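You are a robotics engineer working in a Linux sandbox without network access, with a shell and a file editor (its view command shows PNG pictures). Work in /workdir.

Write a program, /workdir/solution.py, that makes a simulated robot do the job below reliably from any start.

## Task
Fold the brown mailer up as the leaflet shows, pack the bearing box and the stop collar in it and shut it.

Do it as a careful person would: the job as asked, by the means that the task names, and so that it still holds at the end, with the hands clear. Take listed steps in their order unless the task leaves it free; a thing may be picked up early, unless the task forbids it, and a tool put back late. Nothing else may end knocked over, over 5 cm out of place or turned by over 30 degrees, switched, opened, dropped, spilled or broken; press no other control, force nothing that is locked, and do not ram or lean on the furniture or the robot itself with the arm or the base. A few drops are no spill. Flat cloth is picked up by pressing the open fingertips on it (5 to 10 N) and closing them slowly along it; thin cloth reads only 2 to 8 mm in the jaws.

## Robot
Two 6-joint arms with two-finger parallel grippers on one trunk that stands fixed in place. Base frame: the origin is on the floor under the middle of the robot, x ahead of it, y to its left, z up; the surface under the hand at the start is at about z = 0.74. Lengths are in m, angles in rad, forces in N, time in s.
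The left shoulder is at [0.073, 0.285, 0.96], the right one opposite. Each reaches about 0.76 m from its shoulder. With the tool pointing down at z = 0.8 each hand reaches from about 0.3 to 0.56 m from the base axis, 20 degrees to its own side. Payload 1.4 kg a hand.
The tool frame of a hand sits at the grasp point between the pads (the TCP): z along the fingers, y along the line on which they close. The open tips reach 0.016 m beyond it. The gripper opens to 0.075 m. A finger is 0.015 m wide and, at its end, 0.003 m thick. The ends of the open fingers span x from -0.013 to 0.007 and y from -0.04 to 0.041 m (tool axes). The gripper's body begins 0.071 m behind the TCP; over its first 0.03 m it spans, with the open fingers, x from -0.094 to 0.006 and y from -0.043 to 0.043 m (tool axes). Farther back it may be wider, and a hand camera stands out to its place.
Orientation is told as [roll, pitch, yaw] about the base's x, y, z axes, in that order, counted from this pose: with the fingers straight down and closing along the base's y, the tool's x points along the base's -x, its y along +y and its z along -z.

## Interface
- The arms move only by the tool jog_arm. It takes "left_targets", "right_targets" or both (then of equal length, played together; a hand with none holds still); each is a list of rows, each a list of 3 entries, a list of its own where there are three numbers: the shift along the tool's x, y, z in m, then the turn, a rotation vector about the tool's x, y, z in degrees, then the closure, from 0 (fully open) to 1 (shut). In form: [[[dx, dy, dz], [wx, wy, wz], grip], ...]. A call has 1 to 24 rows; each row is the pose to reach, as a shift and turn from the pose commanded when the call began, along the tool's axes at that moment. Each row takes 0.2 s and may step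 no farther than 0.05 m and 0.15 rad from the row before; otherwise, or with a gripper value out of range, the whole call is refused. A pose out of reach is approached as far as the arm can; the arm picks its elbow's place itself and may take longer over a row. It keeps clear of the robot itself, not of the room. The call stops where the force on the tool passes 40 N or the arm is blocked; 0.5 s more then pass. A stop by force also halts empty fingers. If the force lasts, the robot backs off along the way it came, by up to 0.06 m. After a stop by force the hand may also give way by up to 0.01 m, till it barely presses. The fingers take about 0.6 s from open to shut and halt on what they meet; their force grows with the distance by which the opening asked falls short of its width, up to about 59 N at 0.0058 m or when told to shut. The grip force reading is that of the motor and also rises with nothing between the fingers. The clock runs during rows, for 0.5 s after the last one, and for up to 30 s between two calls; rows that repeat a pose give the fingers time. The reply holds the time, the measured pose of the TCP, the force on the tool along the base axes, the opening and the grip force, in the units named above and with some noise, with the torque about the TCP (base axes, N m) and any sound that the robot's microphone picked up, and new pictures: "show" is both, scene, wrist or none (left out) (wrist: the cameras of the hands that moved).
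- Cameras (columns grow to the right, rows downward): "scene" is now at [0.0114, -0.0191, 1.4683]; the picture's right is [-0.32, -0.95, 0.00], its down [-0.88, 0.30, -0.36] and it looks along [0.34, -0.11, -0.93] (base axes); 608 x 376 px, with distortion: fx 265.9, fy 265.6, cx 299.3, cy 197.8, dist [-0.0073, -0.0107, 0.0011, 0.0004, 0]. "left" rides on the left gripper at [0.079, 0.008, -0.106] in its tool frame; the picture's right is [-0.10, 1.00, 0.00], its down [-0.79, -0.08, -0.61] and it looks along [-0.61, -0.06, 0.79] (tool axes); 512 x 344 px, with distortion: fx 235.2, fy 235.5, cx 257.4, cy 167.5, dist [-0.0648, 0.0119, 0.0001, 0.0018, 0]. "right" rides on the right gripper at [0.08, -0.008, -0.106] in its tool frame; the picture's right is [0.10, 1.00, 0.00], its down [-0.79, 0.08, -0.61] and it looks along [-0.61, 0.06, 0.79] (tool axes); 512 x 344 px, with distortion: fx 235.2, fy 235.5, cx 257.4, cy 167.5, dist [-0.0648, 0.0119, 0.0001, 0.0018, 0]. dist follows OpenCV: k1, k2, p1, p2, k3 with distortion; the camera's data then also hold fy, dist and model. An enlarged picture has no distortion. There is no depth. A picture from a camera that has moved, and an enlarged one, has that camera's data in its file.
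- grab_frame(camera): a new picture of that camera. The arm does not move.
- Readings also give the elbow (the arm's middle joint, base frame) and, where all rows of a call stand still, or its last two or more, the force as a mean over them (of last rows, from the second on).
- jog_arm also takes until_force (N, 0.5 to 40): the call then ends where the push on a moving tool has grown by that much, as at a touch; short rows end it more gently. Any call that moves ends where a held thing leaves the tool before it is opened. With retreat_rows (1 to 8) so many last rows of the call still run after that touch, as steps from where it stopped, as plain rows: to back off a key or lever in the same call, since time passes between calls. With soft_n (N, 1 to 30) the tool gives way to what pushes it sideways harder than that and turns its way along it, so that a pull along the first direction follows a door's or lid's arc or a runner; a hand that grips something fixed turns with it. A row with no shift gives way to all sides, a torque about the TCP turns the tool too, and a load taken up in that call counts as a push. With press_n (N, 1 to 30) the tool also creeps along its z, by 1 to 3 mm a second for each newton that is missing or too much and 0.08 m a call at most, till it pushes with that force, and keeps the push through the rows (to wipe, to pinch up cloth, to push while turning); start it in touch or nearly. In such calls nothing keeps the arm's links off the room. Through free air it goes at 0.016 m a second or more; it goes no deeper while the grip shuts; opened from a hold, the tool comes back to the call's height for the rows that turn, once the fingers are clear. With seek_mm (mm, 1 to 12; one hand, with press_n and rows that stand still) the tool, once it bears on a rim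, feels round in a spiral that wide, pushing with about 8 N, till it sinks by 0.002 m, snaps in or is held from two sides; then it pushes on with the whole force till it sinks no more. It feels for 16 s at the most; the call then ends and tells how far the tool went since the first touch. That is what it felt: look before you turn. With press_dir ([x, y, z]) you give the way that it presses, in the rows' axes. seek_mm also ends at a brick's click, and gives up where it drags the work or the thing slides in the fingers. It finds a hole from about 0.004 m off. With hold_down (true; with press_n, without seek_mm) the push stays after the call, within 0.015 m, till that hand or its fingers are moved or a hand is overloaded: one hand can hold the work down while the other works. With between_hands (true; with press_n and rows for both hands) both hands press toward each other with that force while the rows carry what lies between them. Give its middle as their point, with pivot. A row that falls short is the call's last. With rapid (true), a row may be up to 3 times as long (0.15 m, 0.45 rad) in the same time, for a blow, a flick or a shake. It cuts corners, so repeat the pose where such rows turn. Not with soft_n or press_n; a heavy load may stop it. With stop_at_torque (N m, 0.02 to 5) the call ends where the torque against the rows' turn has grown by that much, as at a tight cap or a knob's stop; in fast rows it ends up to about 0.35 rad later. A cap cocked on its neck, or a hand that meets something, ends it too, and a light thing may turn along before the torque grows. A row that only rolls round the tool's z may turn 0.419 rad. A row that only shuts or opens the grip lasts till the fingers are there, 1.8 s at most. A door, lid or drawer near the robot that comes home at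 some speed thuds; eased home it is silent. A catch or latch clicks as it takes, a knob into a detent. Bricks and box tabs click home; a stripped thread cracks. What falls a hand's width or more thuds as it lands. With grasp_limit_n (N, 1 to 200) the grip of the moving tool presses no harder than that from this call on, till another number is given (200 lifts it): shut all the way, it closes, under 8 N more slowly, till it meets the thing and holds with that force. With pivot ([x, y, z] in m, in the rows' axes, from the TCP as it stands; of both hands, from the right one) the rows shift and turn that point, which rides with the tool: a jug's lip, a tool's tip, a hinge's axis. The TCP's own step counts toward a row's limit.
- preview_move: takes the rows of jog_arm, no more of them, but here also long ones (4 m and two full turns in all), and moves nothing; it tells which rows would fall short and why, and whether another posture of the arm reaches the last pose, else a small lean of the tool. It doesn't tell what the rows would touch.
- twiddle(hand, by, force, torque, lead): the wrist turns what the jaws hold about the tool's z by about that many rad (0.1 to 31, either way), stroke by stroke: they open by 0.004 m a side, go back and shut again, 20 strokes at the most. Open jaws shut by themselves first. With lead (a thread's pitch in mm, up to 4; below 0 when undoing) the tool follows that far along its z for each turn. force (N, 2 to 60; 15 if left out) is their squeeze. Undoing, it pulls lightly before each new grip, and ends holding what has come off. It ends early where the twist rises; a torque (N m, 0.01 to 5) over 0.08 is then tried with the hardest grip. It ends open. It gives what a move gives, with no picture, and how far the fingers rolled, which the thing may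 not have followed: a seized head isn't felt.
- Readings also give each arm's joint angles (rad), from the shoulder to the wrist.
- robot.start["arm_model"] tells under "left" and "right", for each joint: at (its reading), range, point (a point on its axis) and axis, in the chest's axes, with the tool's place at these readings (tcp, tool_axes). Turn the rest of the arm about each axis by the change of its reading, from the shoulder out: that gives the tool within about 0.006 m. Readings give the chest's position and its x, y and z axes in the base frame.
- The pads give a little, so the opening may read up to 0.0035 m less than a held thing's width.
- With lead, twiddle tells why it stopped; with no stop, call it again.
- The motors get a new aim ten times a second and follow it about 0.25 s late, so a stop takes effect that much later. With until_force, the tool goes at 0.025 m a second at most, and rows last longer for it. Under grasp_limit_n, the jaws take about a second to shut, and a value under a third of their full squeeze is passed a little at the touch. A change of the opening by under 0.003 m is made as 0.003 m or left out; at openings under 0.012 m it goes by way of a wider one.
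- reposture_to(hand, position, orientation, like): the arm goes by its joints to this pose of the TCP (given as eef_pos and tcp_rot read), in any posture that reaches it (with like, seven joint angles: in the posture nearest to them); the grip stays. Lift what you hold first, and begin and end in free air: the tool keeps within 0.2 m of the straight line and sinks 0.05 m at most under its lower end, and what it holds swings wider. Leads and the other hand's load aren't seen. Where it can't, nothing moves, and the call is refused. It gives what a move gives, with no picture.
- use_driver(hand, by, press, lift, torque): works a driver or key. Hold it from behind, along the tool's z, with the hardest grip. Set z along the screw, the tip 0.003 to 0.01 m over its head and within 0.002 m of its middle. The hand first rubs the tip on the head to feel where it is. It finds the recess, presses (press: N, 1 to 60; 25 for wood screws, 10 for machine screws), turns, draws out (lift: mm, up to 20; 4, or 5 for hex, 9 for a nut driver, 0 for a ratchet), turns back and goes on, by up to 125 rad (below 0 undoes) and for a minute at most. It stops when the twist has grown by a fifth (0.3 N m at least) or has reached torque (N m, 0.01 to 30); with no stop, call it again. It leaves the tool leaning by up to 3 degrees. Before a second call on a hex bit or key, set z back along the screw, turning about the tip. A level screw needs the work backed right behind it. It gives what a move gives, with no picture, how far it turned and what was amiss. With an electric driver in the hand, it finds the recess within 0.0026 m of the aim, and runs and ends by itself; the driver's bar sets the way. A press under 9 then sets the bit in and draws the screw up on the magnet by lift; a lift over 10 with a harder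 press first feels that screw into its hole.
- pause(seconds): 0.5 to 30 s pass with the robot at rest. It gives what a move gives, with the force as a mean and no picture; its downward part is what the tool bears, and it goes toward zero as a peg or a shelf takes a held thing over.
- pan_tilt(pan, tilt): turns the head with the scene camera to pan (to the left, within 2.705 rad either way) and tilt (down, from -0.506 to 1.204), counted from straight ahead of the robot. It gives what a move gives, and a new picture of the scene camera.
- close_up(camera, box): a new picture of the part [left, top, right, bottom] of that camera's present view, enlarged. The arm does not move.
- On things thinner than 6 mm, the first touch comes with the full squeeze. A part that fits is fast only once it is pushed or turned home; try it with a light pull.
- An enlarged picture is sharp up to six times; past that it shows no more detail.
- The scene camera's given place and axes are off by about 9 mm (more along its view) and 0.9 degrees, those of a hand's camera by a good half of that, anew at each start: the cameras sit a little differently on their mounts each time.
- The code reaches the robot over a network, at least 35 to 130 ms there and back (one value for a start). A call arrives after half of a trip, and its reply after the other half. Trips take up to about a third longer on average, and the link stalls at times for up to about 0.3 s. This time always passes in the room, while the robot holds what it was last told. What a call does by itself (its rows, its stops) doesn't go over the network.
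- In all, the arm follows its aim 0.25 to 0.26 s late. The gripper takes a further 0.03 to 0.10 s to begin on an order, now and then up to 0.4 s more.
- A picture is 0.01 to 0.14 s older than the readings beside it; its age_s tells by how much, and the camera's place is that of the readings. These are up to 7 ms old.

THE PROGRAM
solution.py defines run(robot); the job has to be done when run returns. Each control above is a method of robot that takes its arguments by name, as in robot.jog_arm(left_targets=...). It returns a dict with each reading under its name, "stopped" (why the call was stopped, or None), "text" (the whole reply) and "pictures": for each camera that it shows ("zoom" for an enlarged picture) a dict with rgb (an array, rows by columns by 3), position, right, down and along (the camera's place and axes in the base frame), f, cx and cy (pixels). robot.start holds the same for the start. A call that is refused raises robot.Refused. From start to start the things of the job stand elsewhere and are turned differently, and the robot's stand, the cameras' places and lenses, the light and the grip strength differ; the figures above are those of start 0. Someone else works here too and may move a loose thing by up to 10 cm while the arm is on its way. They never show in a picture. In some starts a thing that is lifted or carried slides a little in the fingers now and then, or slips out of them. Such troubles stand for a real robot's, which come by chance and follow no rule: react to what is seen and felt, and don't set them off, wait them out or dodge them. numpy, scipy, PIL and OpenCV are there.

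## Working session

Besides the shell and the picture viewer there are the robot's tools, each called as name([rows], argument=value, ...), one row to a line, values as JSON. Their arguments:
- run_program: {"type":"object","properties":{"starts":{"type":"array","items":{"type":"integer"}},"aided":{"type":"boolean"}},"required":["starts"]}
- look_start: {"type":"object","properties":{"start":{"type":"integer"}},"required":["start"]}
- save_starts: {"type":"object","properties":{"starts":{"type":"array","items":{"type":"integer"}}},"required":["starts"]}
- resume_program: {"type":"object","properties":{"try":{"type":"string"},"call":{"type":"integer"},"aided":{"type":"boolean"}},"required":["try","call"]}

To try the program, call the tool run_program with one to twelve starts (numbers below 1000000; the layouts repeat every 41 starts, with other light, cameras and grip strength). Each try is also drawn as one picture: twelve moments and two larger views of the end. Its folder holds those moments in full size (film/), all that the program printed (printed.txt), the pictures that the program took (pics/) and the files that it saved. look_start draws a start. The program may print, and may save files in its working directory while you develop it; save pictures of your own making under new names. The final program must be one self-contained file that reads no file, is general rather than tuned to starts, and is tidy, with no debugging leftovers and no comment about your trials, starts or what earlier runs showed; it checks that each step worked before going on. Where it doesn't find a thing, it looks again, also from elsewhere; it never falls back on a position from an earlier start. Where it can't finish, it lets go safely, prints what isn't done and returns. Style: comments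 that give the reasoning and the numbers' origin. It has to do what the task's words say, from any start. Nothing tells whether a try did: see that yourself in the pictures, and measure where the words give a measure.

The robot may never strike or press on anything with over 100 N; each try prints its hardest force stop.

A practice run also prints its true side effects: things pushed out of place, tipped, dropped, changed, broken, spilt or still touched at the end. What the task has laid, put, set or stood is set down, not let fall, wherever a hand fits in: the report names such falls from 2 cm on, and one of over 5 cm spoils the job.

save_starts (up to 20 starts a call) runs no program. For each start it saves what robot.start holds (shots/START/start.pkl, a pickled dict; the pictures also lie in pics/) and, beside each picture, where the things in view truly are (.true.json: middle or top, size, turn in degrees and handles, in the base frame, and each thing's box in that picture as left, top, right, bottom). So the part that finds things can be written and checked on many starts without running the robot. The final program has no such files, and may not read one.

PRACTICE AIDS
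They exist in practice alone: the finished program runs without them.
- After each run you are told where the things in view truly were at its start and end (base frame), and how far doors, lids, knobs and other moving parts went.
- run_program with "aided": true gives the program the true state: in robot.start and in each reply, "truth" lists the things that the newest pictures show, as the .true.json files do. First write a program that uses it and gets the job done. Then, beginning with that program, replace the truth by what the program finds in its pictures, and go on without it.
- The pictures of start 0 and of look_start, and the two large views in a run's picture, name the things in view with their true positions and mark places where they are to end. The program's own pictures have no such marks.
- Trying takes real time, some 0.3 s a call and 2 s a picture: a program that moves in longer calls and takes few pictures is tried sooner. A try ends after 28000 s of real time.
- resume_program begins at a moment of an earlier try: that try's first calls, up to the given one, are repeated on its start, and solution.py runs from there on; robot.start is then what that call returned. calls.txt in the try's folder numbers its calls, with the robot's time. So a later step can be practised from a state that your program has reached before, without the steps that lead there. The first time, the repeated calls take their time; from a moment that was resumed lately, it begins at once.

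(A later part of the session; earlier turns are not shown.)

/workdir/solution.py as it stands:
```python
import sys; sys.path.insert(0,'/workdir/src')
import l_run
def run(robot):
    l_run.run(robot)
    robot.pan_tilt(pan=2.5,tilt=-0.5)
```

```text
truly, at the end (base frame, m): brown mailer middle [0.385, -0.011, 0.741], turned -89.0 degrees; bearing box middle [0.38, 0.01, 0.752], turned 0.0 degrees; brown mailer right wall top middle [0.385, -0.101, 0.805], turned to 87.3 degrees (shut 90.0, open 0.0); brown mailer left wall top middle [0.384, 0.079, 0.805], turned to 86.9 degrees (shut 90.0, open 0.0); brown mailer right front ear middle [0.354, -0.101, 0.772], turned to 89.5 degrees (shut 90.0, open 0.0); brown mailer right outer wall middle [0.386, -0.104, 0.773], turned to 89.6 degrees (shut 90.0, open 0.0); brown mailer left outer wall middle [0.384, 0.083, 0.773], turned to 89.6 degrees (shut 90.0, open 0.0); brown mailer left front ear middle [0.352, 0.079, 0.772], turned to 89.5 degrees (shut 90.0, open 0.0); brown mailer right inner wall middle [0.385, -0.097, 0.774], turned to 92.0 degrees (shut 90.0, open 0.0); brown mailer right lid wing middle [0.386, -0.093, 0.779], turned to 90.2 degrees (shut 90.0, open 0.0); brown mailer left inner wall middle [0.384, 0.076, 0.774], turned to 92.4 degrees (shut 90.0, open 0.0); brown mailer left lid wing middle [0.385, 0.07, 0.779], turned to 92.5 degrees (shut 90.0, open 0.0); brown mailer lid middle [0.385, -0.011, 0.802], turned to 91.2 degrees (shut 90.0, open 0.0); brown mailer front wall middle [0.328, -0.011, 0.773], turned to 89.2 degrees (shut 90.0, open 0.0); brown mailer tuck flap middle [0.331, -0.011, 0.772], turned to 88.4 degrees (shut 90.0, open 0.0); brown mailer back wall middle [0.441, -0.01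, 0.773], turned to 91.2 degrees (shut 90.0, open 0.0)
truly, parts that move: brown mailer left back ear turns from 90 (shut) to 0 (open) degrees: 0 at the start, -77.4 to 168.7 on the way, 89.5 at the end; brown mailer left outer wall turns from 90 (shut) to 0 (open) degrees: -0 at the start, -1.2 to 90.4 on the way, 89.6 at the end; brown mailer left wall top turns from 90 (shut) to 0 (open) degrees: 0 at the start, -0.5 to 97.8 on the way, 86.9 at the end; brown mailer right inner wall turns from 90 (shut) to 0 (open) degrees: 0 at the start, -0.2 to 110.3 on the way, 92 at the end; brown mailer back wall turns from 90 (shut) to 0 (open) degrees: -0 at the start, -0 to 162 on the way, 91.2 at the end; brown mailer left lid wing turns from 90 (shut) to 0 (open) degrees: 0 at the start, 0 to 171.6 on the way, 92.5 at the end; brown mailer left inner wall turns from 90 (shut) to 0 (open) degrees: 0 at the start, -0.1 to 109.5 on the way, 92.4 at the end; brown mailer right wall top turns from 90 (shut) to 0 (open) degrees: 0 at the start, -1 to 97.8 on the way, 87.3 at the end
The mailer is folded, packed and shut.

start 57: the program ran to its end; ended at 998 s after 542 calls; force stops 0; side effects: none; picture: runs/097_start57/film.png
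truly, at the start (base frame, m): brown mailer middle [0.481, 0.015, 0.741], turned -65.0 degrees; bearing box middle [0.53, 0.336, 0.749], turned 149.0 degrees; brown mailer inside top [0.484, 0.016, 0.743], turned -65.0 degrees; stop collar middle [0.475, -0.233, 0.748], turned 179.0 degrees; brown mailer left inner wall middle [0.398, 0.19, 0.741], turned to 0.0 degrees (shut 90.0, open 0.0)
truly, at the end (base frame, m): brown mailer middle [0.409, -0.01, 0.741], turned -90.0 degrees; bearing box middle [0.399, 0.012, 0.752], turned 179.0 degrees; brown mailer left wall top middle [0.41, 0.08, 0.805], turned to 87.0 degrees (shut 90.0, open 0.0); brown mailer right wall top middle [0.409, -0.1, 0.805], turned to 89.1 degrees (shut 90.0, open 0.0); brown mailer left front ear middle [0.378, 0.08, 0.772], turned to 89.5 degrees (shut 90.0, open 0.0); brown mailer left outer wall middle [0.41, 0.083, 0.773], turned to 89.6 degrees (shut 90.0, open 0.0); brown mailer right front ear middle [0.377, -0.1, 0.772], turned to 89.5 degrees (shut 90.0, open 0.0); brown mailer right outer wall middle [0.409, -0.104, 0.773], turned to 89.6 degrees (shut 90.0, open 0.0); brown mailer left inner wall middle [0.41, 0.076, 0.774], turned to 92.3 degrees (shut 90.0, open 0.0); brown mailer left lid wing middle [0.411, 0.072, 0.779], turned to 90.1 degrees (shut 90.0, open 0.0); brown mailer right inner wall middle [0.409, -0.096, 0.774], turned to 90.2 degrees (shut 90.0, open 0.0); brown mailer right lid wing middle [0.41, -0.092, 0.779], turned to 90.5 degrees (shut 90.0, open 0.0); brown mailer lid middle [0.41, -0.01, 0.802], turned to 91.2 degrees (shut 90.0, open 0.0); brown mailer front wall middle [0.352, -0.01, 0.773], turned to 89.2 degrees (shut 90.0, open 0.0); brown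 mailer tuck flap middle [0.355, -0.01, 0.772], turned to 88.4 degrees (shut 90.0, open 0.0); brown mailer back wall middle [0.465, -0.01, 0.773], turned to 91.2 degrees (shut 90.0, open 0.0)
truly, parts that move: brown mailer left inner wall turns from 90 (shut) to 0 (open) degrees: 0 at the start, 0 to 110.2 on the way, 92.3 at the end; brown mailer left outer wall turns from 90 (shut) to 0 (open) degrees: -0 at the start, -2.4 to 90.4 on the way, 89.6 at the end; brown mailer left front ear turns from 90 (shut) to 0 (open) degrees: -0 at the start, -71.9 to 159.9 on the way, 89.5 at the end; brown mailer front wall turns from 90 (shut) to 0 (open) degrees: 0 at the start, 0 to 160.2 on the way, 89.2 at the end; brown mailer left wall top turns from 90 (shut) to 0 (open) degrees: 0 at the start, -0.5 to 97.9 on the way, 87 at the end; brown mailer left back ear turns from 90 (shut) to 0 (open) degrees: 0 at the start, -78.5 to 167.4 on the way, 89.5 at the end; brown mailer back wall turns from 90 (shut) to 0 (open) degrees: -0 at the start, -0 to 162.4 on the way, 91.2 at the end; brown mailer right outer wall turns from 90 (shut) to 0 (open) degrees: -0 at the start, -2 to 90.4 on the way, 89.6 at the end
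The mailer is folded, packed and shut.

start 58: the program ran to its end; ended at 976 s after 525 calls; force stops 0; side effects: none; picture: runs/097_start58/film.png
truly, at the start (base frame, m): brown mailer middle [0.416, -0.052, 0.741], turned -105.0 degrees; bearing box middle [0.534, 0.222, 0.749], turned 45.0 degrees; brown mailer inside top [0.42, -0.053, 0.743], turned -105.0 degrees; stop collar middle [0.528, -0.239, 0.748], turned 26.0 degrees; brown mailer left front ear middle [0.361, 0.081, 0.741], turned to -0.0 degrees (shut 90.0, open 0.0); brown mailer front wall middle [0.331, -0.03, 0.741], turned to 0.0 degrees (shut 90.0, open 0.0); brown mailer left outer wall middle [0.448, 0.069, 0.742], turned to 0.0 degrees (shut 90.0, open 0.0); brown mailer left wall top middle [0.456, 0.103, 0.742], turned to 0.0 degrees (shut 90.0, open 0.0); brown mailer left inner wall middle [0.465, 0.136, 0.742], turned to 0.0 degrees (shut 90.0, open 0.0); brown mailer left back ear middle [0.529, 0.038, 0.742], turned to 0.0 degrees (shut 90.0, open 0.0); brown mailer right front ear middle [0.303, -0.141, 0.742], turned to 0.0 degrees (shut 90.0, open 0.0); brown mailer back wall middle [0.502, -0.074, 0.742], turned to 0.0 degrees (shut 90.0, open 0.0); brown mailer right outer wall middle [0.385, -0.173, 0.742], turned to 0.0 degrees (shut 90.0, open 0.0); brown mailer right wall top middle [0.376, -0.207, 0.742], turned to -0.0 degrees (shut 90.0, open 0.0); brown mailer left lid wing middle [0.612, 0.006, 0.742], turned to 0.0 degrees (shut 90.0, open 0.0); brown mailer right back ear middle [0.471, -0.185, 0.742], turned to 0.0 degrees (shut 90.0, open 0.0)
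truly, at the end (base frame, m): brown mailer middle [0.366, -0.055, 0.741], turned -96.0 degrees; bearing box middle [0.363, -0.03, 0.752], turned -7.0 degrees; brown mailer right wall top middle [0.356, -0.144, 0.805], turned to 88.5 degrees (shut 90.0, open 0.0); brown mailer left wall top middle [0.376, 0.035, 0.805], turned to 88.9 degrees (shut 90.0, open 0.0); brown mailer left front ear middle [0.344, 0.038, 0.772], turned to 89.5 degrees (shut 90.0, open 0.0); brown mailer right outer wall middle [0.355, -0.148, 0.773], turned to 89.6 degrees (shut 90.0, open 0.0); brown mailer left outer wall middle [0.376, 0.038, 0.773], turned to 89.6 degrees (shut 90.0, open 0.0); brown mailer right lid wing middle [0.357, -0.136, 0.779], turned to 89.8 degrees (shut 90.0, open 0.0); brown mailer right inner wall middle [0.356, -0.141, 0.774], turned to 90.9 degrees (shut 90.0, open 0.0); brown mailer right front ear middle [0.324, -0.141, 0.772], turned to 89.5 degrees (shut 90.0, open 0.0); brown mailer left inner wall middle [0.375, 0.031, 0.774], turned to 90.5 degrees (shut 90.0, open 0.0); brown mailer left lid wing middle [0.376, 0.027, 0.779], turned to 90.6 degrees (shut 90.0, open 0.0); brown mailer lid middle [0.366, -0.055, 0.802], turned to 91.2 degrees (shut 90.0, open 0.0); brown mailer front wall middle [0.309, -0.048, 0.773], turned to 89.2 degrees (shut 90.0, open 0.0); brown mailer tuck flap middle [0.312, -0.049, 0.772], turned to 88.4 degrees (shut 90.0, open 0.0); brown mailer back wall middle [0.421, -0.061, 0.773], turned to 91.2 degrees (shut 90.0, open 0.0)
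truly, parts that move: brown mailer left front ear turns from 90 (shut) to 0 (open) degrees: -0 at the start, -69.2 to 155.4 on the way, 89.5 at the end; brown mailer front wall turns from 90 (shut) to 0 (open) degrees: 0 at the start, 0 to 159.1 on the way, 89.2 at the end; brown mailer left outer wall turns from 90 (shut) to 0 (open) degrees: 0 at the start, -2.3 to 90.4 on the way, 89.6 at the end; brown mailer left wall top turns from 90 (shut) to 0 (open) degrees: 0 at the start, -1.5 to 97.6 on the way, 88.9 at the end; brown mailer left inner wall turns from 90 (shut) to 0 (open) degrees: 0 at the start, 0 to 107.3 on the way, 90.5 at the end; brown mailer left back ear turns from 90 (shut) to 0 (open) degrees: 0 at the start, -78.8 to 166.8 on the way, 89.5 at the end; brown mailer right front ear turns from 90 (shut) to 0 (open) degrees: 0 at the start, -69.2 to 155.7 on the way, 89.5 at the end; brown mailer back wall turns from 90 (shut) to 0 (open) degrees: 0 at the start, 0 to 162.5 on the way, 91.2 at the end
The mailer is folded, packed and shut.

start 59: the program ran to its end; ended at 984 s after 526 calls; force stops 0; side effects: none; picture: runs/097_start59/film.png
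truly, at the start (base frame, m): brown mailer middle [0.4, -0.054, 0.741], turned -75.0 degrees; bearing box middle [0.478, 0.237, 0.749], turned 67.0 degrees; brown mailer inside top [0.404, -0.053, 0.743], turned -75.0 degrees; stop collar middle [0.357, -0.361, 0.748], turned 18.0 degrees; brown mailer right front ear middle [0.347, -0.188, 0.741], turned to -0.0 degrees (shut 90.0, open 0.0); brown mailer right wall top middle [0.442, -0.208, 0.741], turned to 0.0 degrees (shut 90.0, open 0.0); brown mailer right outer wall middle [0.433, -0.175, 0.741], turned to -0.0 degrees (shut 90.0, open 0.0); brown mailer right inner wall middle [0.451, -0.241, 0.741], turned to 0.0 degrees (shut 90.0, open 0.0); brown mailer front wall middle [0.316, -0.077, 0.741], turned to 0.0 degrees (shut 90.0, open 0.0); brown mailer right back ear middle [0.514, -0.142, 0.741], turned to 0.0 degrees (shut 90.0, open 0.0); brown mailer back wall middle [0.485, -0.031, 0.741], turned to -0.0 degrees (shut 90.0, open 0.0); brown mailer left front ear middle [0.287, 0.034, 0.741], turned to -0.0 degrees (shut 90.0, open 0.0); brown mailer left outer wall middle [0.368, 0.067, 0.741], turned to -0.0 degrees (shut 90.0, open 0.0); brown mailer right lid wing middle [0.597, -0.11, 0.741], turned to 0.0 degrees (shut 90.0, open 0.0); brown mailer left inner wall middle [0.35, 0.133, 0.741], turned to 0.0 degrees (shut 90.0, open 0.0); brown mailer left wall top middle [0.359, 0.1, 0.741], turned to 0.0 degrees (shut 90.0, open 0.0)
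truly, at the end (base frame, m): brown mailer middle [0.372, -0.013, 0.741], turned -89.0 degrees; bearing box middle [0.363, 0.008, 0.752], turned 91.0 degrees; brown mailer right wall top middle [0.374, -0.104, 0.805], turned to 87.4 degrees (shut 90.0, open 0.0); brown mailer left wall top middle [0.371, 0.077, 0.804], turned to 92.8 degrees (shut 90.0, open 0.0); brown mailer right outer wall middle [0.374, -0.107, 0.773], turned to 89.6 degrees (shut 90.0, open 0.0); brown mailer right front ear middle [0.342, -0.104, 0.772], turned to 89.5 degrees (shut 90.0, open 0.0); brown mailer left outer wall middle [0.371, 0.08, 0.773], turned to 89.6 degrees (shut 90.0, open 0.0); brown mailer left front ear middle [0.339, 0.076, 0.772], turned to 89.5 degrees (shut 90.0, open 0.0); brown mailer right inner wall middle [0.374, -0.1, 0.774], turned to 91.9 degrees (shut 90.0, open 0.0); brown mailer right lid wing middle [0.374, -0.095, 0.779], turned to 91.7 degrees (shut 90.0, open 0.0); brown mailer left inner wall middle [0.371, 0.073, 0.773], turned to 86.5 degrees (shut 90.0, open 0.0); brown mailer left lid wing middle [0.372, 0.068, 0.779], turned to 92.2 degrees (shut 90.0, open 0.0); brown mailer lid middle [0.372, -0.013, 0.802], turned to 91.2 degrees (shut 90.0, open 0.0); brown mailer front wall middle [0.315, -0.014, 0.773], turned to 89.2 degrees (shut 90.0, open 0.0); brown mailer tuck flap middle [0.318, -0.014, 0.772], turned to 88.4 degrees (shut 90.0, open 0.0); brown mailer back wall middle [0.428, -0.013, 0.773], turned to 91.2 degrees (shut 90.0, open 0.0)
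truly, parts that move: brown mailer right front ear turns from 90 (shut) to 0 (open) degrees: -0 at the start, -76.8 to 160 on the way, 89.5 at the end; brown mailer right wall top turns from 90 (shut) to 0 (open) degrees: 0 at the start, -0.3 to 98 on the way, 87.4 at the end; brown mailer right outer wall turns from 90 (shut) to 0 (open) degrees: -0 at the start, -1.2 to 90.4 on the way, 89.6 at the end; brown mailer right inner wall turns from 90 (shut) to 0 (open) degrees: 0 at the start, -0.1 to 110.7 on the way, 91.9 at the end; brown mailer front wall turns from 90 (shut) to 0 (open) degrees: 0 at the start, 0 to 162.6 on the way, 89.2 at the end; brown mailer right back ear turns from 90 (shut) to 0 (open) degrees: 0 at the start, -78.3 to 166.3 on the way, 89.5 at the end; brown mailer back wall turns from 90 (shut) to 0 (open) degrees: -0 at the start, -0 to 162.3 on the way, 91.2 at the end; brown mailer left front ear turns from 90 (shut) to 0 (open) degrees: -0 at the start, -76.8 to 166.5 on the way, 89.5 at the end
The mailer is folded, packed and shut.

start 60: the program ran to its end; ended at 956 s after 514 calls; force stops 0; side effects: none; picture: runs/097_start60/film.png
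truly, at the start (base frame, m): brown mailer middle [0.452, 0.017, 0.741], turned -118.0 degrees; bearing box middle [0.379, 0.386, 0.749], turned -52.0 degrees; brown mailer inside top [0.455, 0.015, 0.743], turned -118.0 degrees; stop collar middle [0.551, -0.345, 0.748], turned 74.0 degrees; brown mailer front wall middle [0.374, 0.058, 0.741], turned to 0.0 degrees (shut 90.0, open 0.0); brown mailer left front ear middle [0.428, 0.159, 0.741], turned to -0.0 degrees (shut 90.0, open 0.0); brown mailer right front ear middle [0.322, -0.044, 0.741], turned to -0.0 degrees (shut 90.0, open 0.0); brown mailer left outer wall middle [0.51, 0.128, 0.741], turned to -0.0 degrees (shut 90.0, open 0.0); brown mailer left wall top middle [0.526, 0.159, 0.741], turned to 0.0 degrees (shut 90.0, open 0.0); brown mailer left inner wall middle [0.542, 0.189, 0.741], turned to 0.0 degrees (shut 90.0, open 0.0); brown mailer right outer wall middle [0.394, -0.093, 0.741], turned to -0.0 degrees (shut 90.0, open 0.0); brown mailer right wall top middle [0.378, -0.124, 0.741], turned to 0.0 degrees (shut 90.0, open 0.0); brown mailer back wall middle [0.53, -0.024, 0.741], turned to -0.0 degrees (shut 90.0, open 0.0); brown mailer left back ear middle [0.582, 0.079, 0.741], turned to 0.0 degrees (shut 90.0, open 0.0); brown mailer right inner wall middle [0.362, -0.155, 0.741], turned to 0.0 degrees (shut 90.0, open 0.0); brown mailer right back ear middle [0.475, -0.125, 0.741], turned to 0.0 degrees (shut 90.0, open 0.0)
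truly, at the end (base frame, m): brown mailer middle [0.376, -0.041, 0.741], turned -94.0 degrees; bearing box middle [0.372, -0.019, 0.752], turned -94.0 degrees; brown mailer right wall top middle [0.37, -0.131, 0.805], turned to 87.2 degrees (shut 90.0, open 0.0); brown mailer left wall top middle [0.383, 0.049, 0.805], turned to 87.5 degrees (shut 90.0, open 0.0); brown mailer right outer wall middle [0.369, -0.134, 0.773], turned to 89.6 degrees (shut 90.0, open 0.0); brown mailer right front ear middle [0.338, -0.129, 0.772], turned to 89.5 degrees (shut 90.0, open 0.0); brown mailer right inner wall middle [0.37, -0.127, 0.774], turned to 92.1 degrees (shut 90.0, open 0.0); brown mailer right lid wing middle [0.371, -0.123, 0.779], turned to 90.9 degrees (shut 90.0, open 0.0); brown mailer left front ear middle [0.351, 0.051, 0.772], turned to 89.5 degrees (shut 90.0, open 0.0); brown mailer left outer wall middle [0.383, 0.052, 0.773], turned to 89.6 degrees (shut 90.0, open 0.0); brown mailer left inner wall middle [0.383, 0.045, 0.774], turned to 91.8 degrees (shut 90.0, open 0.0); brown mailer left lid wing middle [0.383, 0.04, 0.779], turned to 90.8 degrees (shut 90.0, open 0.0); brown mailer lid middle [0.377, -0.041, 0.802], turned to 91.2 degrees (shut 90.0, open 0.0); brown mailer front wall middle [0.319, -0.037, 0.773], turned to 89.2 degrees (shut 90.0, open 0.0); brown mailer tuck flap middle [0.322, -0.037, 0.772], turned to 88.4 degrees (shut 90.0, open 0.0); brown mailer back wall middle [0.432, -0.045, 0.773], turned to 91.2 degrees (shut 90.0, open 0.0)
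truly, parts that move: brown mailer front wall turns from 90 (shut) to 0 (open) degrees: 0 at the start, 0 to 161.4 on the way, 89.2 at the end; brown mailer left front ear turns from 90 (shut) to 0 (open) degrees: -0 at the start, -73 to 172 on the way, 89.5 at the end; brown mailer right front ear turns from 90 (shut) to 0 (open) degrees: -0 at the start, -73 to 164.9 on the way, 89.5 at the end; brown mailer left outer wall turns from 90 (shut) to 0 (open) degrees: -0 at the start, -1.5 to 90.4 on the way, 89.6 at the end; brown mailer left wall top turns from 90 (shut) to 0 (open) degrees: 0 at the start, -1.5 to 97.8 on the way, 87.5 at the end; brown mailer left inner wall turns from 90 (shut) to 0 (open) degrees: 0 at the start, 0 to 110.6 on the way, 91.8 at the end; brown mailer right outer wall turns from 90 (shut) to 0 (open) degrees: -0 at the start, -1 to 90.4 on the way, 89.6 at the end; brown mailer right wall top turns from 90 (shut) to 0 (open) degrees: 0 at the start, -0.4 to 98 on the way, 87.2 at the end
The mailer is folded, packed and shut.

start 68: the program ran to its end; ended at 971 s after 531 calls; force stops 0; side effects: none; picture: runs/097_start68/film.png
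truly, at the start (base frame, m): brown mailer middle [0.467, 0.0, 0.741], turned -69.0 degrees; bearing box middle [0.456, 0.312, 0.749], turned 17.0 degrees; brown mailer inside top [0.471, 0.001, 0.743], turned -69.0 degrees; stop collar middle [0.562, -0.353, 0.748], turned 96.0 degrees; brown mailer left inner wall middle [0.398, 0.181, 0.741], turned to 0.0 degrees (shut 90.0, open 0.0); brown mailer left wall top middle [0.41, 0.149, 0.741], turned to 0.0 degrees (shut 90.0, open 0.0); brown mailer left outer wall middle [0.423, 0.117, 0.741], turned to -0.0 degrees (shut 90.0, open 0.0)
truly, at the end (base frame, m): brown mailer middle [0.409, -0.008, 0.741], turned -90.0 degrees; bearing box middle [0.402, 0.014, 0.752], turned 0.0 degrees; brown mailer left wall top middle [0.409, 0.083, 0.805], turned to 87.5 degrees (shut 90.0, open 0.0); brown mailer right wall top middle [0.409, -0.098, 0.805], turned to 87.3 degrees (shut 90.0, open 0.0); brown mailer left front ear middle [0.377, 0.082, 0.772], turned to 89.5 degrees (shut 90.0, open 0.0); brown mailer right front ear middle [0.377, -0.098, 0.772], turned to 89.5 degrees (shut 90.0, open 0.0); brown mailer left outer wall middle [0.409, 0.086, 0.773], turned to 89.6 degrees (shut 90.0, open 0.0); brown mailer right outer wall middle [0.409, -0.101, 0.773], turned to 89.6 degrees (shut 90.0, open 0.0); brown mailer left inner wall middle [0.409, 0.079, 0.774], turned to 91.8 degrees (shut 90.0, open 0.0); brown mailer left lid wing middle [0.41, 0.074, 0.779], turned to 91.1 degrees (shut 90.0, open 0.0); brown mailer right inner wall middle [0.409, -0.094, 0.774], turned to 92.0 degrees (shut 90.0, open 0.0); brown mailer right lid wing middle [0.41, -0.09, 0.779], turned to 90.3 degrees (shut 90.0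, open 0.0); brown mailer lid middle [0.409, -0.008, 0.802], turned to 91.2 degrees (shut 90.0, open 0.0); brown mailer front wall middle [0.352, -0.008, 0.773], turned to 89.2 degrees (shut 90.0, open 0.0); brown mailer tuck flap middle [0.355, -0.008, 0.772], turned to 88.4 degrees (shut 90.0, open 0.0); brown mailer back wall middle [0.465, -0.008, 0.773], turned to 91.2 degrees (shut 90.0, open 0.0)
truly, parts that move: brown mailer left inner wall turns from 90 (shut) to 0 (open) degrees: 0 at the start, 0 to 110.4 on the way, 91.8 at the end; brown mailer left wall top turns from 90 (shut) to 0 (open) degrees: 0 at the start, -0.5 to 97.9 on the way, 87.5 at the end; brown mailer left outer wall turns from 90 (shut) to 0 (open) degrees: -0 at the start, -1.9 to 90.4 on the way, 89.6 at the end; brown mailer left front ear turns from 90 (shut) to 0 (open) degrees: -0 at the start, -70.6 to 164.3 on the way, 89.5 at the end; brown mailer front wall turns from 90 (shut) to 0 (open) degrees: 0 at the start, 0 to 159.6 on the way, 89.2 at the end; brown mailer left back ear turns from 90 (shut) to 0 (open) degrees: 0 at the start, -78.7 to 169.4 on the way, 89.5 at the end; brown mailer back wall turns from 90 (shut) to 0 (open) degrees: -0 at the start, -0.1 to 162.5 on the way, 91.2 at the end; brown mailer right front ear turns from 90 (shut) to 0 (open) degrees: -0 at the start, -70.6 to 156.1 on the way, 89.5 at the end
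The mailer is folded, packed and shut.

start 85: the program ran to its end; ended at 1100 s after 599 calls; force stops 0; side effects: none; picture: runs/097_start85/film.png
truly, at the start (base frame, m): brown mailer middle [0.406, 0.012, 0.741], turned -102.0 degrees; bearing box middle [0.53, 0.283, 0.749], turned -60.0 degrees; brown mailer inside top [0.41, 0.011, 0.743], turned -102.0 degrees; stop collar middle [0.351, -0.25, 0.748], turned -42.0 degrees; brown mailer right inner wall middle [0.366, -0.178, 0.741], turned to 0.0 degrees (shut 90.0, open 0.0); brown mailer right wall top middle [0.373, -0.144, 0.741], turned to 0.0 degrees (shut 90.0, open 0.0); brown mailer right front ear middle [0.298, -0.082, 0.741], turned to -0.0 degrees (shut 90.0, open 0.0); brown mailer right outer wall middle [0.38, -0.11, 0.741], turned to -0.0 degrees (shut 90.0, open 0.0); brown mailer right back ear middle [0.467, -0.118, 0.741], turned to 0.0 degrees (shut 90.0, open 0.0); brown mailer front wall middle [0.32, 0.03, 0.741], turned to 0.0 degrees (shut 90.0, open 0.0); brown mailer back wall middle [0.492, -0.006, 0.741], turned to -0.0 degrees (shut 90.0, open 0.0); brown mailer right lid wing middle [0.555, -0.127, 0.741], turned to 0.0 degrees (shut 90.0, open 0.0); brown mailer left front ear middle [0.345, 0.143, 0.741], turned to -0.0 degrees (shut 90.0, open 0.0); brown mailer lid middle [0.577, -0.024, 0.741], turned to -0.0 degrees (shut 90.0, open 0.0); brown mailer left outer wall middle [0.432, 0.134, 0.741], turned to -0.0 degrees (shut 90.0, open 0.0); brown mailer left back ear middle [0.515, 0.107, 0.741], turned to 0.0 degrees (shut 90.0, open 0.0)
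truly, at the end (base frame, m): brown mailer middle [0.354, -0.07, 0.741], turned -95.0 degrees; bearing box middle [0.349, -0.048, 0.752], turned -95.0 degrees; brown mailer left wall top middle [0.362, 0.02, 0.805], turned to 87.3 degrees (shut 90.0, open 0.0); brown mailer right wall top middle [0.346, -0.16, 0.805], turned to 86.7 degrees (shut 90.0, open 0.0); brown mailer left outer wall middle [0.362, 0.023, 0.773], turned to 89.6 degrees (shut 90.0, open 0.0); brown mailer left front ear middle [0.33, 0.023, 0.772], turned to 89.5 degrees (shut 90.0, open 0.0); brown mailer right outer wall middle [0.346, -0.163, 0.773], turned to 89.6 degrees (shut 90.0, open 0.0); brown mailer left inner wall middle [0.362, 0.016, 0.774], turned to 92.0 degrees (shut 90.0, open 0.0); brown mailer left lid wing middle [0.362, 0.011, 0.779], turned to 91.9 degrees (shut 90.0, open 0.0); brown mailer right lid wing middle [0.348, -0.152, 0.779], turned to 90.0 degrees (shut 90.0, open 0.0); brown mailer right inner wall middle [0.347, -0.156, 0.774], turned to 92.6 degrees (shut 90.0, open 0.0); brown mailer right front ear middle [0.315, -0.157, 0.772], turned to 89.5 degrees (shut 90.0, open 0.0); brown mailer lid middle [0.354, -0.07, 0.802], turned to 91.2 degrees (shut 90.0, open 0.0); brown mailer front wall middle [0.297, -0.065, 0.773], turned to 89.2 degrees (shut 90.0, open 0.0); brown mailer tuck flap middle [0.3, -0.065, 0.772], turned to 88.4 degrees (shut 90.0, open 0.0); brown mailer back wall middle [0.41, -0.075, 0.773], turned to 91.2 degrees (shut 90.0, open 0.0)
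truly, parts that move: brown mailer right inner wall turns from 90 (shut) to 0 (open) degrees: 0 at the start, 0 to 110.8 on the way, 92.6 at the end; brown mailer right wall top turns from 90 (shut) to 0 (open) degrees: 0 at the start, -1.2 to 97.9 on the way, 86.7 at the end; brown mailer right front ear turns from 90 (shut) to 0 (open) degrees: -0 at the start, -66.3 to 161.4 on the way, 89.5 at the end; brown mailer right outer wall turns from 90 (shut) to 0 (open) degrees: -0 at the start, -0.9 to 90.4 on the way, 89.6 at the end; brown mailer right back ear turns from 90 (shut) to 0 (open) degrees: 0 at the start, -77.5 to 164.2 on the way, 89.5 at the end; brown mailer front wall turns from 90 (shut) to 0 (open) degrees: 0 at the start, 0 to 158.1 on the way, 89.2 at the end; brown mailer back wall turns from 90 (shut) to 0 (open) degrees: -0 at the start, -0 to 162.1 on the way, 91.2 at the end; brown mailer right lid wing turns from 90 (shut) to 0 (open) degrees: 0 at the start, 0 to 169.4 on the way, 90 at the end
lift_back was broken off: the finger did not catch the edge of the card
lift_back has not worked: back at -0 degrees
lift_front was broken off: the finger did not catch the edge of the card
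lift_front has not worked: front at 5 degrees, back at 39 degrees
The mailer is folded, packed and shut.

start 90: the program ran to its end; ended at 997 s after 526 calls; force stops 0; side effects: none; picture: runs/097_start90/film.png
truly, at the start (base frame, m): brown mailer middle [0.38, -0.196, 0.741], turned -69.0 degrees; bearing box middle [0.391, 0.217, 0.749], turned 128.0 degrees; brown mailer inside top [0.384, -0.194, 0.743], turned -69.0 degrees; stop collar middle [0.55, -0.389, 0.748], turned 141.0 degrees; brown mailer right front ear middle [0.34, -0.334, 0.741], turned to -0.0 degrees (shut 90.0, open 0.0); brown mailer right inner wall middle [0.449, -0.377, 0.741], turned to 0.0 degrees (shut 90.0, open 0.0); brown mailer right wall top middle [0.437, -0.345, 0.741], turned to 0.0 degrees (shut 90.0, open 0.0); brown mailer right outer wall middle [0.424, -0.313, 0.741], turned to -0.0 degrees (shut 90.0, open 0.0); brown mailer front wall middle [0.298, -0.227, 0.741], turned to 0.0 degrees (shut 90.0, open 0.0)
truly, at the end (base frame, m): brown mailer middle [0.403, 0.014, 0.741], turned -88.0 degrees; brown mailer left wall top middle [0.401, 0.104, 0.805], turned to 87.4 degrees (shut 90.0, open 0.0); brown mailer right wall top middle [0.406, -0.076, 0.805], turned to 87.6 degrees (shut 90.0, open 0.0); brown mailer left front ear middle [0.369, 0.103, 0.772], turned to 89.5 degrees (shut 90.0, open 0.0); brown mailer left outer wall middle [0.401, 0.107, 0.773], turned to 89.6 degrees (shut 90.0, open 0.0); brown mailer right front ear middle [0.374, -0.077, 0.772], turned to 89.5 degrees (shut 90.0, open 0.0); brown mailer left inner wall middle [0.401, 0.1, 0.774], turned to 91.9 degrees (shut 90.0, open 0.0); brown mailer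 left lid wing middle [0.402, 0.095, 0.779], turned to 92.2 degrees (shut 90.0, open 0.0); brown mailer right outer wall middle [0.406, -0.08, 0.773], turned to 89.6 degrees (shut 90.0, open 0.0); brown mailer right inner wall middle [0.406, -0.072, 0.774], turned to 91.8 degrees (shut 90.0, open 0.0); brown mailer right lid wing middle [0.407, -0.068, 0.779], turned to 90.8 degrees (shut 90.0, open 0.0); brown mailer lid middle [0.404, 0.014, 0.802], turned to 91.2 degrees (shut 90.0, open 0.0); brown mailer front wall middle [0.346, 0.012, 0.773], turned to 89.2 degrees (shut 90.0, open 0.0); brown mailer tuck flap middle [0.35, 0.012, 0.772], turned to 88.4 degrees (shut 90.0, open 0.0); brown mailer back wall middle [0.459, 0.016, 0.773], turned to 91.2 degrees (shut 90.0, open 0.0)
truly, parts that move: brown mailer right front ear turns from 90 (shut) to 0 (open) degrees: -0 at the start, -57.3 to 156.1 on the way, 89.5 at the end; brown mailer right inner wall turns from 90 (shut) to 0 (open) degrees: 0 at the start, 0 to 110.3 on the way, 91.8 at the end; brown mailer right wall top turns from 90 (shut) to 0 (open) degrees: 0 at the start, -0.4 to 96 on the way, 87.6 at the end; brown mailer right outer wall turns from 90 (shut) to 0 (open) degrees: -0 at the start, -2.4 to 90.4 on the way, 89.6 at the end; brown mailer front wall turns from 90 (shut) to 0 (open) degrees: 0 at the start, 0 to 155.5 on the way, 89.2 at the end; brown mailer left outer wall turns from 90 (shut) to 0 (open) degrees: -0 at the start, -1.2 to 90.4 on the way, 89.6 at the end; brown mailer left wall top turns from 90 (shut) to 0 (open) degrees: 0 at the start, -1.3 to 98 on the way, 87.4 at the end; brown mailer left back ear turns from 90 (shut) to 0 (open) degrees: 0 at the start,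 -77.6 to 171.7 on the way, 89.5 at the end
lift_front was broken off: the finger did not catch the edge of the card
lift_front has not worked: front at 7 degrees, back at 40 degrees
The mailer is folded, packed and shut.
```

```bash
cd /workdir && python build.py && cp built.py solution.py && wc solution.py && sed -n 1,140p solution.py
```

```text
attributes only stored: set()
2452 lines; over 132: []
  2451  16196 128542 solution.py
"""Folds the brown mailer as the leaflet shows, packs the bearing box and the stop collar, and shuts it.

The program goes about it in this way:
1. It finds the flat blank, and uses its known outline to calibrate both arms and all three cameras.
2. It finds the bench's edges, the leaflet and the goods, and rehearses every step in thought. That
   tells where on the bench each step has room, and whether the goods must first be moved aside.
3. It does the steps in the leaflet's order, sliding the mailer to a better place where one needs it.
   After each step it measures the folds in a picture, and repeats a step that has not worked.

The arms are soft, so a waypoint holds both a true pose and the force to exert there; the command
is worked out from the joints' give. Lengths are in mm, angles in degrees and forces in N.
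"""
from contextlib import suppress
from copy import copy
from functools import lru_cache

import cv2
import numpy as np
from scipy.optimize import least_squares
from scipy.spatial.transform import Rotation

TABLE = 740.0                       # height of the bench top in the base frame
SIDE = {'left': 1, 'right': -1}     # sign of each shoulder's y in the base frame
OTHER = {'left': 'right', 'right': 'left'}
UP = np.array([0.0, 0.0, 1.0])


class Failed(Exception):
    """A step did not work out and cannot be repeated with any hope."""


class Missed(Exception):
    """A move went otherwise than planned; the step may be tried again after a look."""


# ---------------------------------------------------------------- geometry

def vec(*v):
    return np.array(v, float)


def unit(v):
    return np.asarray(v, float) / np.linalg.norm(v)


def sin(deg):
    return np.sin(np.radians(deg))


def cos(deg):
    return np.cos(np.radians(deg))


def angle(y, x):
    return np.degrees(np.arctan2(y, x))


def wrap(deg):
    return (deg + 180) % 360 - 180


def turn(axis, deg):
    """Rotation about axis 0, 1 or 2, or many such."""
    i, j = (axis + 1) % 3, (axis + 2) % 3
    R, s = np.zeros(np.shape(deg) + (3, 3)), sin(deg)
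    R[..., i, i] = R[..., j, j] = cos(deg)
    R[..., axis, axis], R[..., j, i], R[..., i, j] = 1, s, -s
    return R


def rot(v):
    return Rotation.from_rotvec(v, degrees=True).as_matrix()


def rotvec(R):
    return Rotation.from_matrix(R).as_rotvec(degrees=True)


def pose(R=np.eye(3), p=(0, 0, 0)):
    T = np.zeros(R.shape[:-2] + (4, 4))
    T[..., :3, :3], T[..., :3, 3], T[..., 3, 3] = R, p, 1
    return T


def inverse(T):
    return pose(T[:3, :3].T, -T[:3, :3].T @ T[:3, 3])


def apply(T, points):
    """Points taken through a pose, or through each of many poses."""
    points = np.asarray(points, float)
    return points @ np.swapaxes(T[..., :3, :3], -1, -2) + (T[..., None, :3, 3] if points.ndim > 1 else T[..., :3, 3])


def nudge(v):
    """Pose of a small shift v[:3] and turn v[3:6]."""
    return pose(rot(v[3:6]), v[:3])


def as_nudge(T):
    return np.r_[T[:3, 3], rotvec(T[:3, :3])]


def on_table(place):
    """Pose of a thing that lies on the bench at place = (x, y, yaw), or of many."""
    place = np.asarray(place, float)
    return pose(turn(2, place[..., 2]), place * (1, 1, 0) + TABLE * UP)


def block(xs, ys, zs):
    return np.array([(x, y, z) for x in xs for y in ys for z in zs], float)


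def box_gap(points, solid):
    """How far points lie outside the upright box round a solid; inside, it is negative."""
    return np.maximum(solid.min(0) - points, points - solid.max(0)).max(-1)


def between(value, knots, *columns):
    """Each column of a table, interpolated at value."""
    return vec(*(np.interp(value, knots, column) for column in columns))


# ---------------------------------------------------------------- the arms

# Link lengths and joint ranges are those of robot.start["arm_model"].
JOINT_AXES = (2, 1, 1, 1, 0, 2)
LINKS = np.array([(20, 0, 0), (0, 0, 264), (-60, 0, 245), (0, 0, 74), (0, 0, 0), (44, 0, 166.3)])
JOINT_LOW = vec(-148, -88, 2, -88, -88, -118)
JOINT_HIGH = vec(148, 118, 175, 88, 88, 118)
TOOL_DOWN = np.diag([-1.0, 1.0, -1.0])     # roll, pitch and yaw count from here
OPENING = 75.0
TIP = 16.0                                 # the fingertips lie this far beyond the TCP

# Give of the joints in rad per N m, measured by pressing on the bench: the motors'
# springs, which the readings show, and the gears behind them, which they do not.
MOTOR_GIVE = 1 / vec(80, 80, 80, 10, 10, 10)
GEAR_GIVE = vec(0.0005, 0.0005, 0.002, 0.01, 0.015, 0.02)
# The robot calls an arm blocked once a big joint trails its aim by 10.5 degrees or a wrist joint by 13.
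MOST_GIVE = vec(9.7, 9.7, 9.7, 11.7, 11.7, 11.7)
```

```bash
cd /workdir && grep -n -i -E "start [0-9]|run [0-9]|trial|debug|DEV|truth|TODO|XXX|hack|tried|earlier|practice|imwrite|open\(|pickle|np\.save|\.save\(" solution.py | head -50
```

```text
33:    """A move went otherwise than planned; the step may be tried again after a look."""
633:        so all such turns are tried: brown should lie just inside the outline and not outside."""
677:        """How far each view is from what these errors foretell, in its own standard deviations."""
704:        Good views misfit by 2 to 5 standard deviations, wrongly fitted ones by 15 or more."""
1420:        some 22 N. The force may run 9 N ahead of what is felt at first, and then grows by 2 N a time.
```

run_program(starts=[28,29,30,31,32,33,34,35,36,37])

```text
start 28: the program ran to its end; ended at 944 s after 505 calls; force stops 0; side effects: none; picture: runs/098_start28/film.png
truly, at the start (base frame, m): brown mailer middle [0.379, -0.183, 0.741], turned -54.0 degrees; bearing box middle [0.37, 0.192, 0.749], turned -119.0 degrees; brown mailer inside top [0.382, -0.181, 0.743], turned -54.0 degrees; stop collar middle [0.297, -0.438, 0.748], turned -139.0 degrees; brown mailer left inner wall middle [0.265, -0.025, 0.741], turned to 0.0 degrees (shut 90.0, open 0.0); brown mailer left wall top middle [0.285, -0.053, 0.741], turned to 0.0 degrees (shut 90.0, open 0.0); brown mailer right front ear middle [0.376, -0.327, 0.741], turned to -0.0 degrees (shut 90.0, open 0.0); brown mailer front wall middle [0.308, -0.234, 0.741], turned to 0.0 degrees (shut 90.0, open 0.0); brown mailer left outer wall middle [0.305, -0.082, 0.741], turned to -0.0 degrees (shut 90.0, open 0.0); brown mailer left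 back ear middle [0.382, -0.039, 0.741], turned to 0.0 degrees (shut 90.0, open 0.0); brown mailer right outer wall middle [0.452, -0.284, 0.741], turned to -0.0 degrees (shut 90.0, open 0.0); brown mailer left front ear middle [0.241, -0.14, 0.741], turned to -0.0 degrees (shut 90.0, open 0.0); brown mailer right wall top middle [0.472, -0.312, 0.741], turned to 0.0 degrees (shut 90.0, open 0.0); brown mailer left lid wing middle [0.459, 0.005, 0.741], turned to 0.0 degrees (shut 90.0, open 0.0); brown mailer right inner wall middle [0.492, -0.34, 0.741], turned to 0.0 degrees (shut 90.0, open 0.0); brown mailer back wall middle [0.45, -0.131, 0.741], turned to -0.0 degrees (shut 90.0, open 0.0)
truly, at the end (base frame, m): brown mailer middle [0.412, 0.028, 0.741], turned -87.0 degrees; bearing box middle [0.404, 0.048, 0.752], turned -177.0 degrees; brown mailer left wall top middle [0.408, 0.118, 0.805], turned to 87.1 degrees (shut 90.0, open 0.0); brown mailer right wall top middle [0.417, -0.062, 0.805], turned to 88.5 degrees (shut 90.0, open 0.0); brown mailer left front ear middle [0.376, 0.117, 0.772], turned to 89.5 degrees (shut 90.0, open 0.0); brown mailer right front ear middle [0.385, -0.063, 0.772], turned to 89.5 degrees (shut 90.0, open 0.0); brown mailer left outer wall middle [0.408, 0.122, 0.773], turned to 89.6 degrees (shut 90.0, open 0.0); brown mailer right outer wall middle [0.417, -0.065, 0.773], turned to 89.6 degrees (shut 90.0, open 0.0); brown mailer left inner wall middle [0.408, 0.115, 0.774], turned to 92.3 degrees (shut 90.0, open 0.0); brown mailer left lid wing middle [0.409, 0.109, 0.779], turned to 93.1 degrees (shut 90.0, open 0.0); brown mailer right lid wing middle [0.417, -0.054, 0.779], turned to 90.0 degrees (shut 90.0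, open 0.0); brown mailer right inner wall middle [0.417, -0.058, 0.774], turned to 90.9 degrees (shut 90.0, open 0.0); brown mailer lid middle [0.413, 0.028, 0.802], turned to 91.2 degrees (shut 90.0, open 0.0); brown mailer front wall middle [0.356, 0.026, 0.773], turned to 89.2 degrees (shut 90.0, open 0.0); brown mailer tuck flap middle [0.359, 0.026, 0.772], turned to 88.4 degrees (shut 90.0, open 0.0); brown mailer back wall middle [0.468, 0.031, 0.773], turned to 91.2 degrees (shut 90.0, open 0.0)
truly, parts that move: brown mailer left inner wall turns from 90 (shut) to 0 (open) degrees: 0 at the start, 0 to 110.8 on the way, 92.3 at the end; brown mailer left wall top turns from 90 (shut) to 0 (open) degrees: 0 at the start, -0.5 to 97.6 on the way, 87.1 at the end; brown mailer right front ear turns from 90 (shut) to 0 (open) degrees: -0 at the start, -75.6 to 160.5 on the way, 89.5 at the end; brown mailer front wall turns from 90 (shut) to 0 (open) degrees: 0 at the start, 0 to 162.3 on the way, 89.2 at the end; brown mailer left outer wall turns from 90 (shut) to 0 (open) degrees: -0 at the start, -1.6 to 90.4 on the way, 89.6 at the end; brown mailer left back ear turns from 90 (shut) to 0 (open) degrees: 0 at the start, -78.4 to 172 on the way, 89.5 at the end; brown mailer right outer wall turns from 90 (shut) to 0 (open) degrees: -0 at the start, -0.8 to 90.4 on the way, 89.6 at the end; brown mailer left front ear turns from 90 (shut) to 0 (open) degrees: -0 at the start, -75.6 to 168.3 on the way, 89.5 at the end
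The mailer is folded, packed and shut.

start 29: the program ran to its end; ended at 954 s after 523 calls; force stops 0; side effects: none; picture: runs/098_start29/film.png
truly, at the start (base frame, m): brown mailer middle [0.333, -0.048, 0.741], turned -84.0 degrees; bearing box middle [0.43, 0.233, 0.749], turned 120.0 degrees; brown mailer inside top [0.337, -0.047, 0.743], turned -84.0 degrees; stop collar middle [0.482, -0.342, 0.748], turned -149.0 degrees; brown mailer right wall top middle [0.35, -0.207, 0.741], turned to 0.0 degrees (shut 90.0, open 0.0); brown mailer right inner wall middle [0.354, -0.241, 0.741], turned to 0.0 degrees (shut 90.0, open 0.0); brown mailer left front ear middle [0.234, 0.057, 0.741], turned to -0.0 degrees (shut 90.0, open 0.0); brown mailer right outer wall middle [0.346, -0.172, 0.741], turned to -0.0 degrees (shut 90.0, open 0.0); brown mailer left outer wall middle [0.319, 0.076, 0.741], turned to -0.0 degrees (shut 90.0, open 0.0); brown mailer left wall top middle [0.315, 0.111, 0.741], turned to 0.0 degrees (shut 90.0, open 0.0); brown mailer right front ear middle [0.259, -0.172, 0.741], turned to -0.0 degrees (shut 90.0, open 0.0); brown mailer left inner wall middle [0.311, 0.145, 0.741], turned to 0.0 degrees (shut 90.0, open 0.0); brown mailer right back ear middle [0.431, -0.153, 0.741], turned to 0.0 degrees (shut 90.0, open 0.0); brown mailer front wall middle [0.246, -0.057, 0.741], turned to 0.0 degrees (shut 90.0, open 0.0); brown mailer left back ear middle [0.406, 0.076, 0.741], turned to 0.0 degrees (shut 90.0, open 0.0); brown mailer back wall middle [0.42, -0.038, 0.741], turned to -0.0 degrees (shut 90.0, open 0.0)
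truly, at the end (base frame, m): brown mailer middle [0.377, 0.004, 0.741], turned -87.0 degrees; bearing box middle [0.368, 0.023, 0.752], turned 95.0 degrees; brown mailer left wall top middle [0.372, 0.094, 0.805], turned to 87.7 degrees (shut 90.0, open 0.0); brown mailer right wall top middle [0.383, -0.086, 0.805], turned to 87.2 degrees (shut 90.0, open 0.0); brown mailer right front ear middle [0.351, -0.088, 0.772], turned to 89.5 degrees (shut 90.0, open 0.0); brown mailer left outer wall middle [0.372, 0.097, 0.773], turned to 89.6 degrees (shut 90.0, open 0.0); brown mailer right outer wall middle [0.383, -0.089, 0.773], turned to 89.6 degrees (shut 90.0, open 0.0); brown mailer left front ear middle [0.34, 0.092, 0.772], turned to 89.5 degrees (shut 90.0, open 0.0); brown mailer left inner wall middle [0.372, 0.09, 0.774], turned to 91.7 degrees (shut 90.0, open 0.0); brown mailer right inner wall middle [0.382, -0.082, 0.774], turned to 92.1 degrees (shut 90.0, open 0.0); brown mailer right lid wing middle [0.383, -0.078, 0.779], turned to 90.0 degrees (shut 90.0, open 0.0); brown mailer left lid wing middle [0.374, 0.085, 0.779], turned to 93.0 degrees (shut 90.0, open 0.0); brown mailer lid middle [0.378, 0.004, 0.802], turned to 91.2 degrees (shut 90.0, open 0.0); brown mailer front wall middle [0.321, 0.001, 0.773], turned to 89.2 degrees (shut 90.0, open 0.0); brown mailer tuck flap middle [0.324, 0.001, 0.772], turned to 88.4 degrees (shut 90.0, open 0.0); brown mailer back wall middle [0.433, 0.007, 0.773], turned to 91.2 degrees (shut 90.0, open 0.0)
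truly, parts that move: brown mailer right wall top turns from 90 (shut) to 0 (open) degrees: 0 at the start, -0.3 to 97.9 on the way, 87.2 at the end; brown mailer right inner wall turns from 90 (shut) to 0 (open) degrees: 0 at the start, -0.1 to 109.8 on the way, 92.1 at the end; brown mailer left front ear turns from 90 (shut) to 0 (open) degrees: -0 at the start, -73.9 to 163.1 on the way, 89.5 at the end; brown mailer right outer wall turns from 90 (shut) to 0 (open) degrees: -0 at the start, -1.9 to 90.4 on the way, 89.6 at the end; brown mailer left outer wall turns from 90 (shut) to 0 (open) degrees: -0 at the start, -1.3 to 90.4 on the way, 89.6 at the end; brown mailer left wall top turns from 90 (shut) to 0 (open) degrees: 0 at the start, -0.5 to 97.8 on the way, 87.7 at the end; brown mailer right front ear turns from 90 (shut) to 0 (open) degrees: -0 at the start, -73.9 to 159.8 on the way, 89.5 at the end; brown mailer left inner wall turns from 90 (shut) to 0 (open) degrees: 0 at the start, 0 to 110.4 on the way, 91.7 at the end
The mailer is folded, packed and shut.

start 30: the program ran to its end; ended at 936 s after 509 calls; force stops 0; side effects: none; picture: runs/098_start30/film.png
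truly, at the start (base frame, m): brown mailer middle [0.461, -0.187, 0.741], turned -91.0 degrees; bearing box middle [0.469, 0.178, 0.749], turned -57.0 degrees; brown mailer inside top [0.465, -0.187, 0.743], turned -91.0 degrees; stop collar middle [0.378, -0.462, 0.748], turned -11.0 degrees; brown mailer left front ear middle [0.375, -0.072, 0.741], turned to -0.0 degrees (shut 90.0, open 0.0); brown mailer right front ear middle [0.373, -0.301, 0.741], turned to -0.0 degrees (shut 90.0, open 0.0); brown mailer left inner wall middle [0.463, 0.007, 0.741], turned to 0.0 degrees (shut 90.0, open 0.0); brown mailer left wall top middle [0.462, -0.028, 0.741], turned to 0.0 degrees (shut 90.0, open 0.0); brown mailer right outer wall middle [0.459, -0.312, 0.741], turned to -0.0 degrees (shut 90.0, open 0.0); brown mailer left outer wall middle [0.462, -0.062, 0.741], turned to -0.0 degrees (shut 90.0, open 0.0); brown mailer right wall top middle [0.459, -0.347, 0.741], turned to 0.0 degrees (shut 90.0, open 0.0); brown mailer front wall middle [0.373, -0.186, 0.741], turned to 0.0 degrees (shut 90.0, open 0.0); brown mailer right inner wall middle [0.459, -0.382, 0.741], turned to 0.0 degrees (shut 90.0, open 0.0); brown mailer right back ear middle [0.546, -0.303, 0.741], turned to 0.0 degrees (shut 90.0, open 0.0); brown mailer left back ear middle [0.548, -0.073, 0.741], turned to 0.0 degrees (shut 90.0, open 0.0); brown mailer back wall middle [0.549, -0.188, 0.741], turned to -0.0 degrees (shut 90.0, open 0.0)
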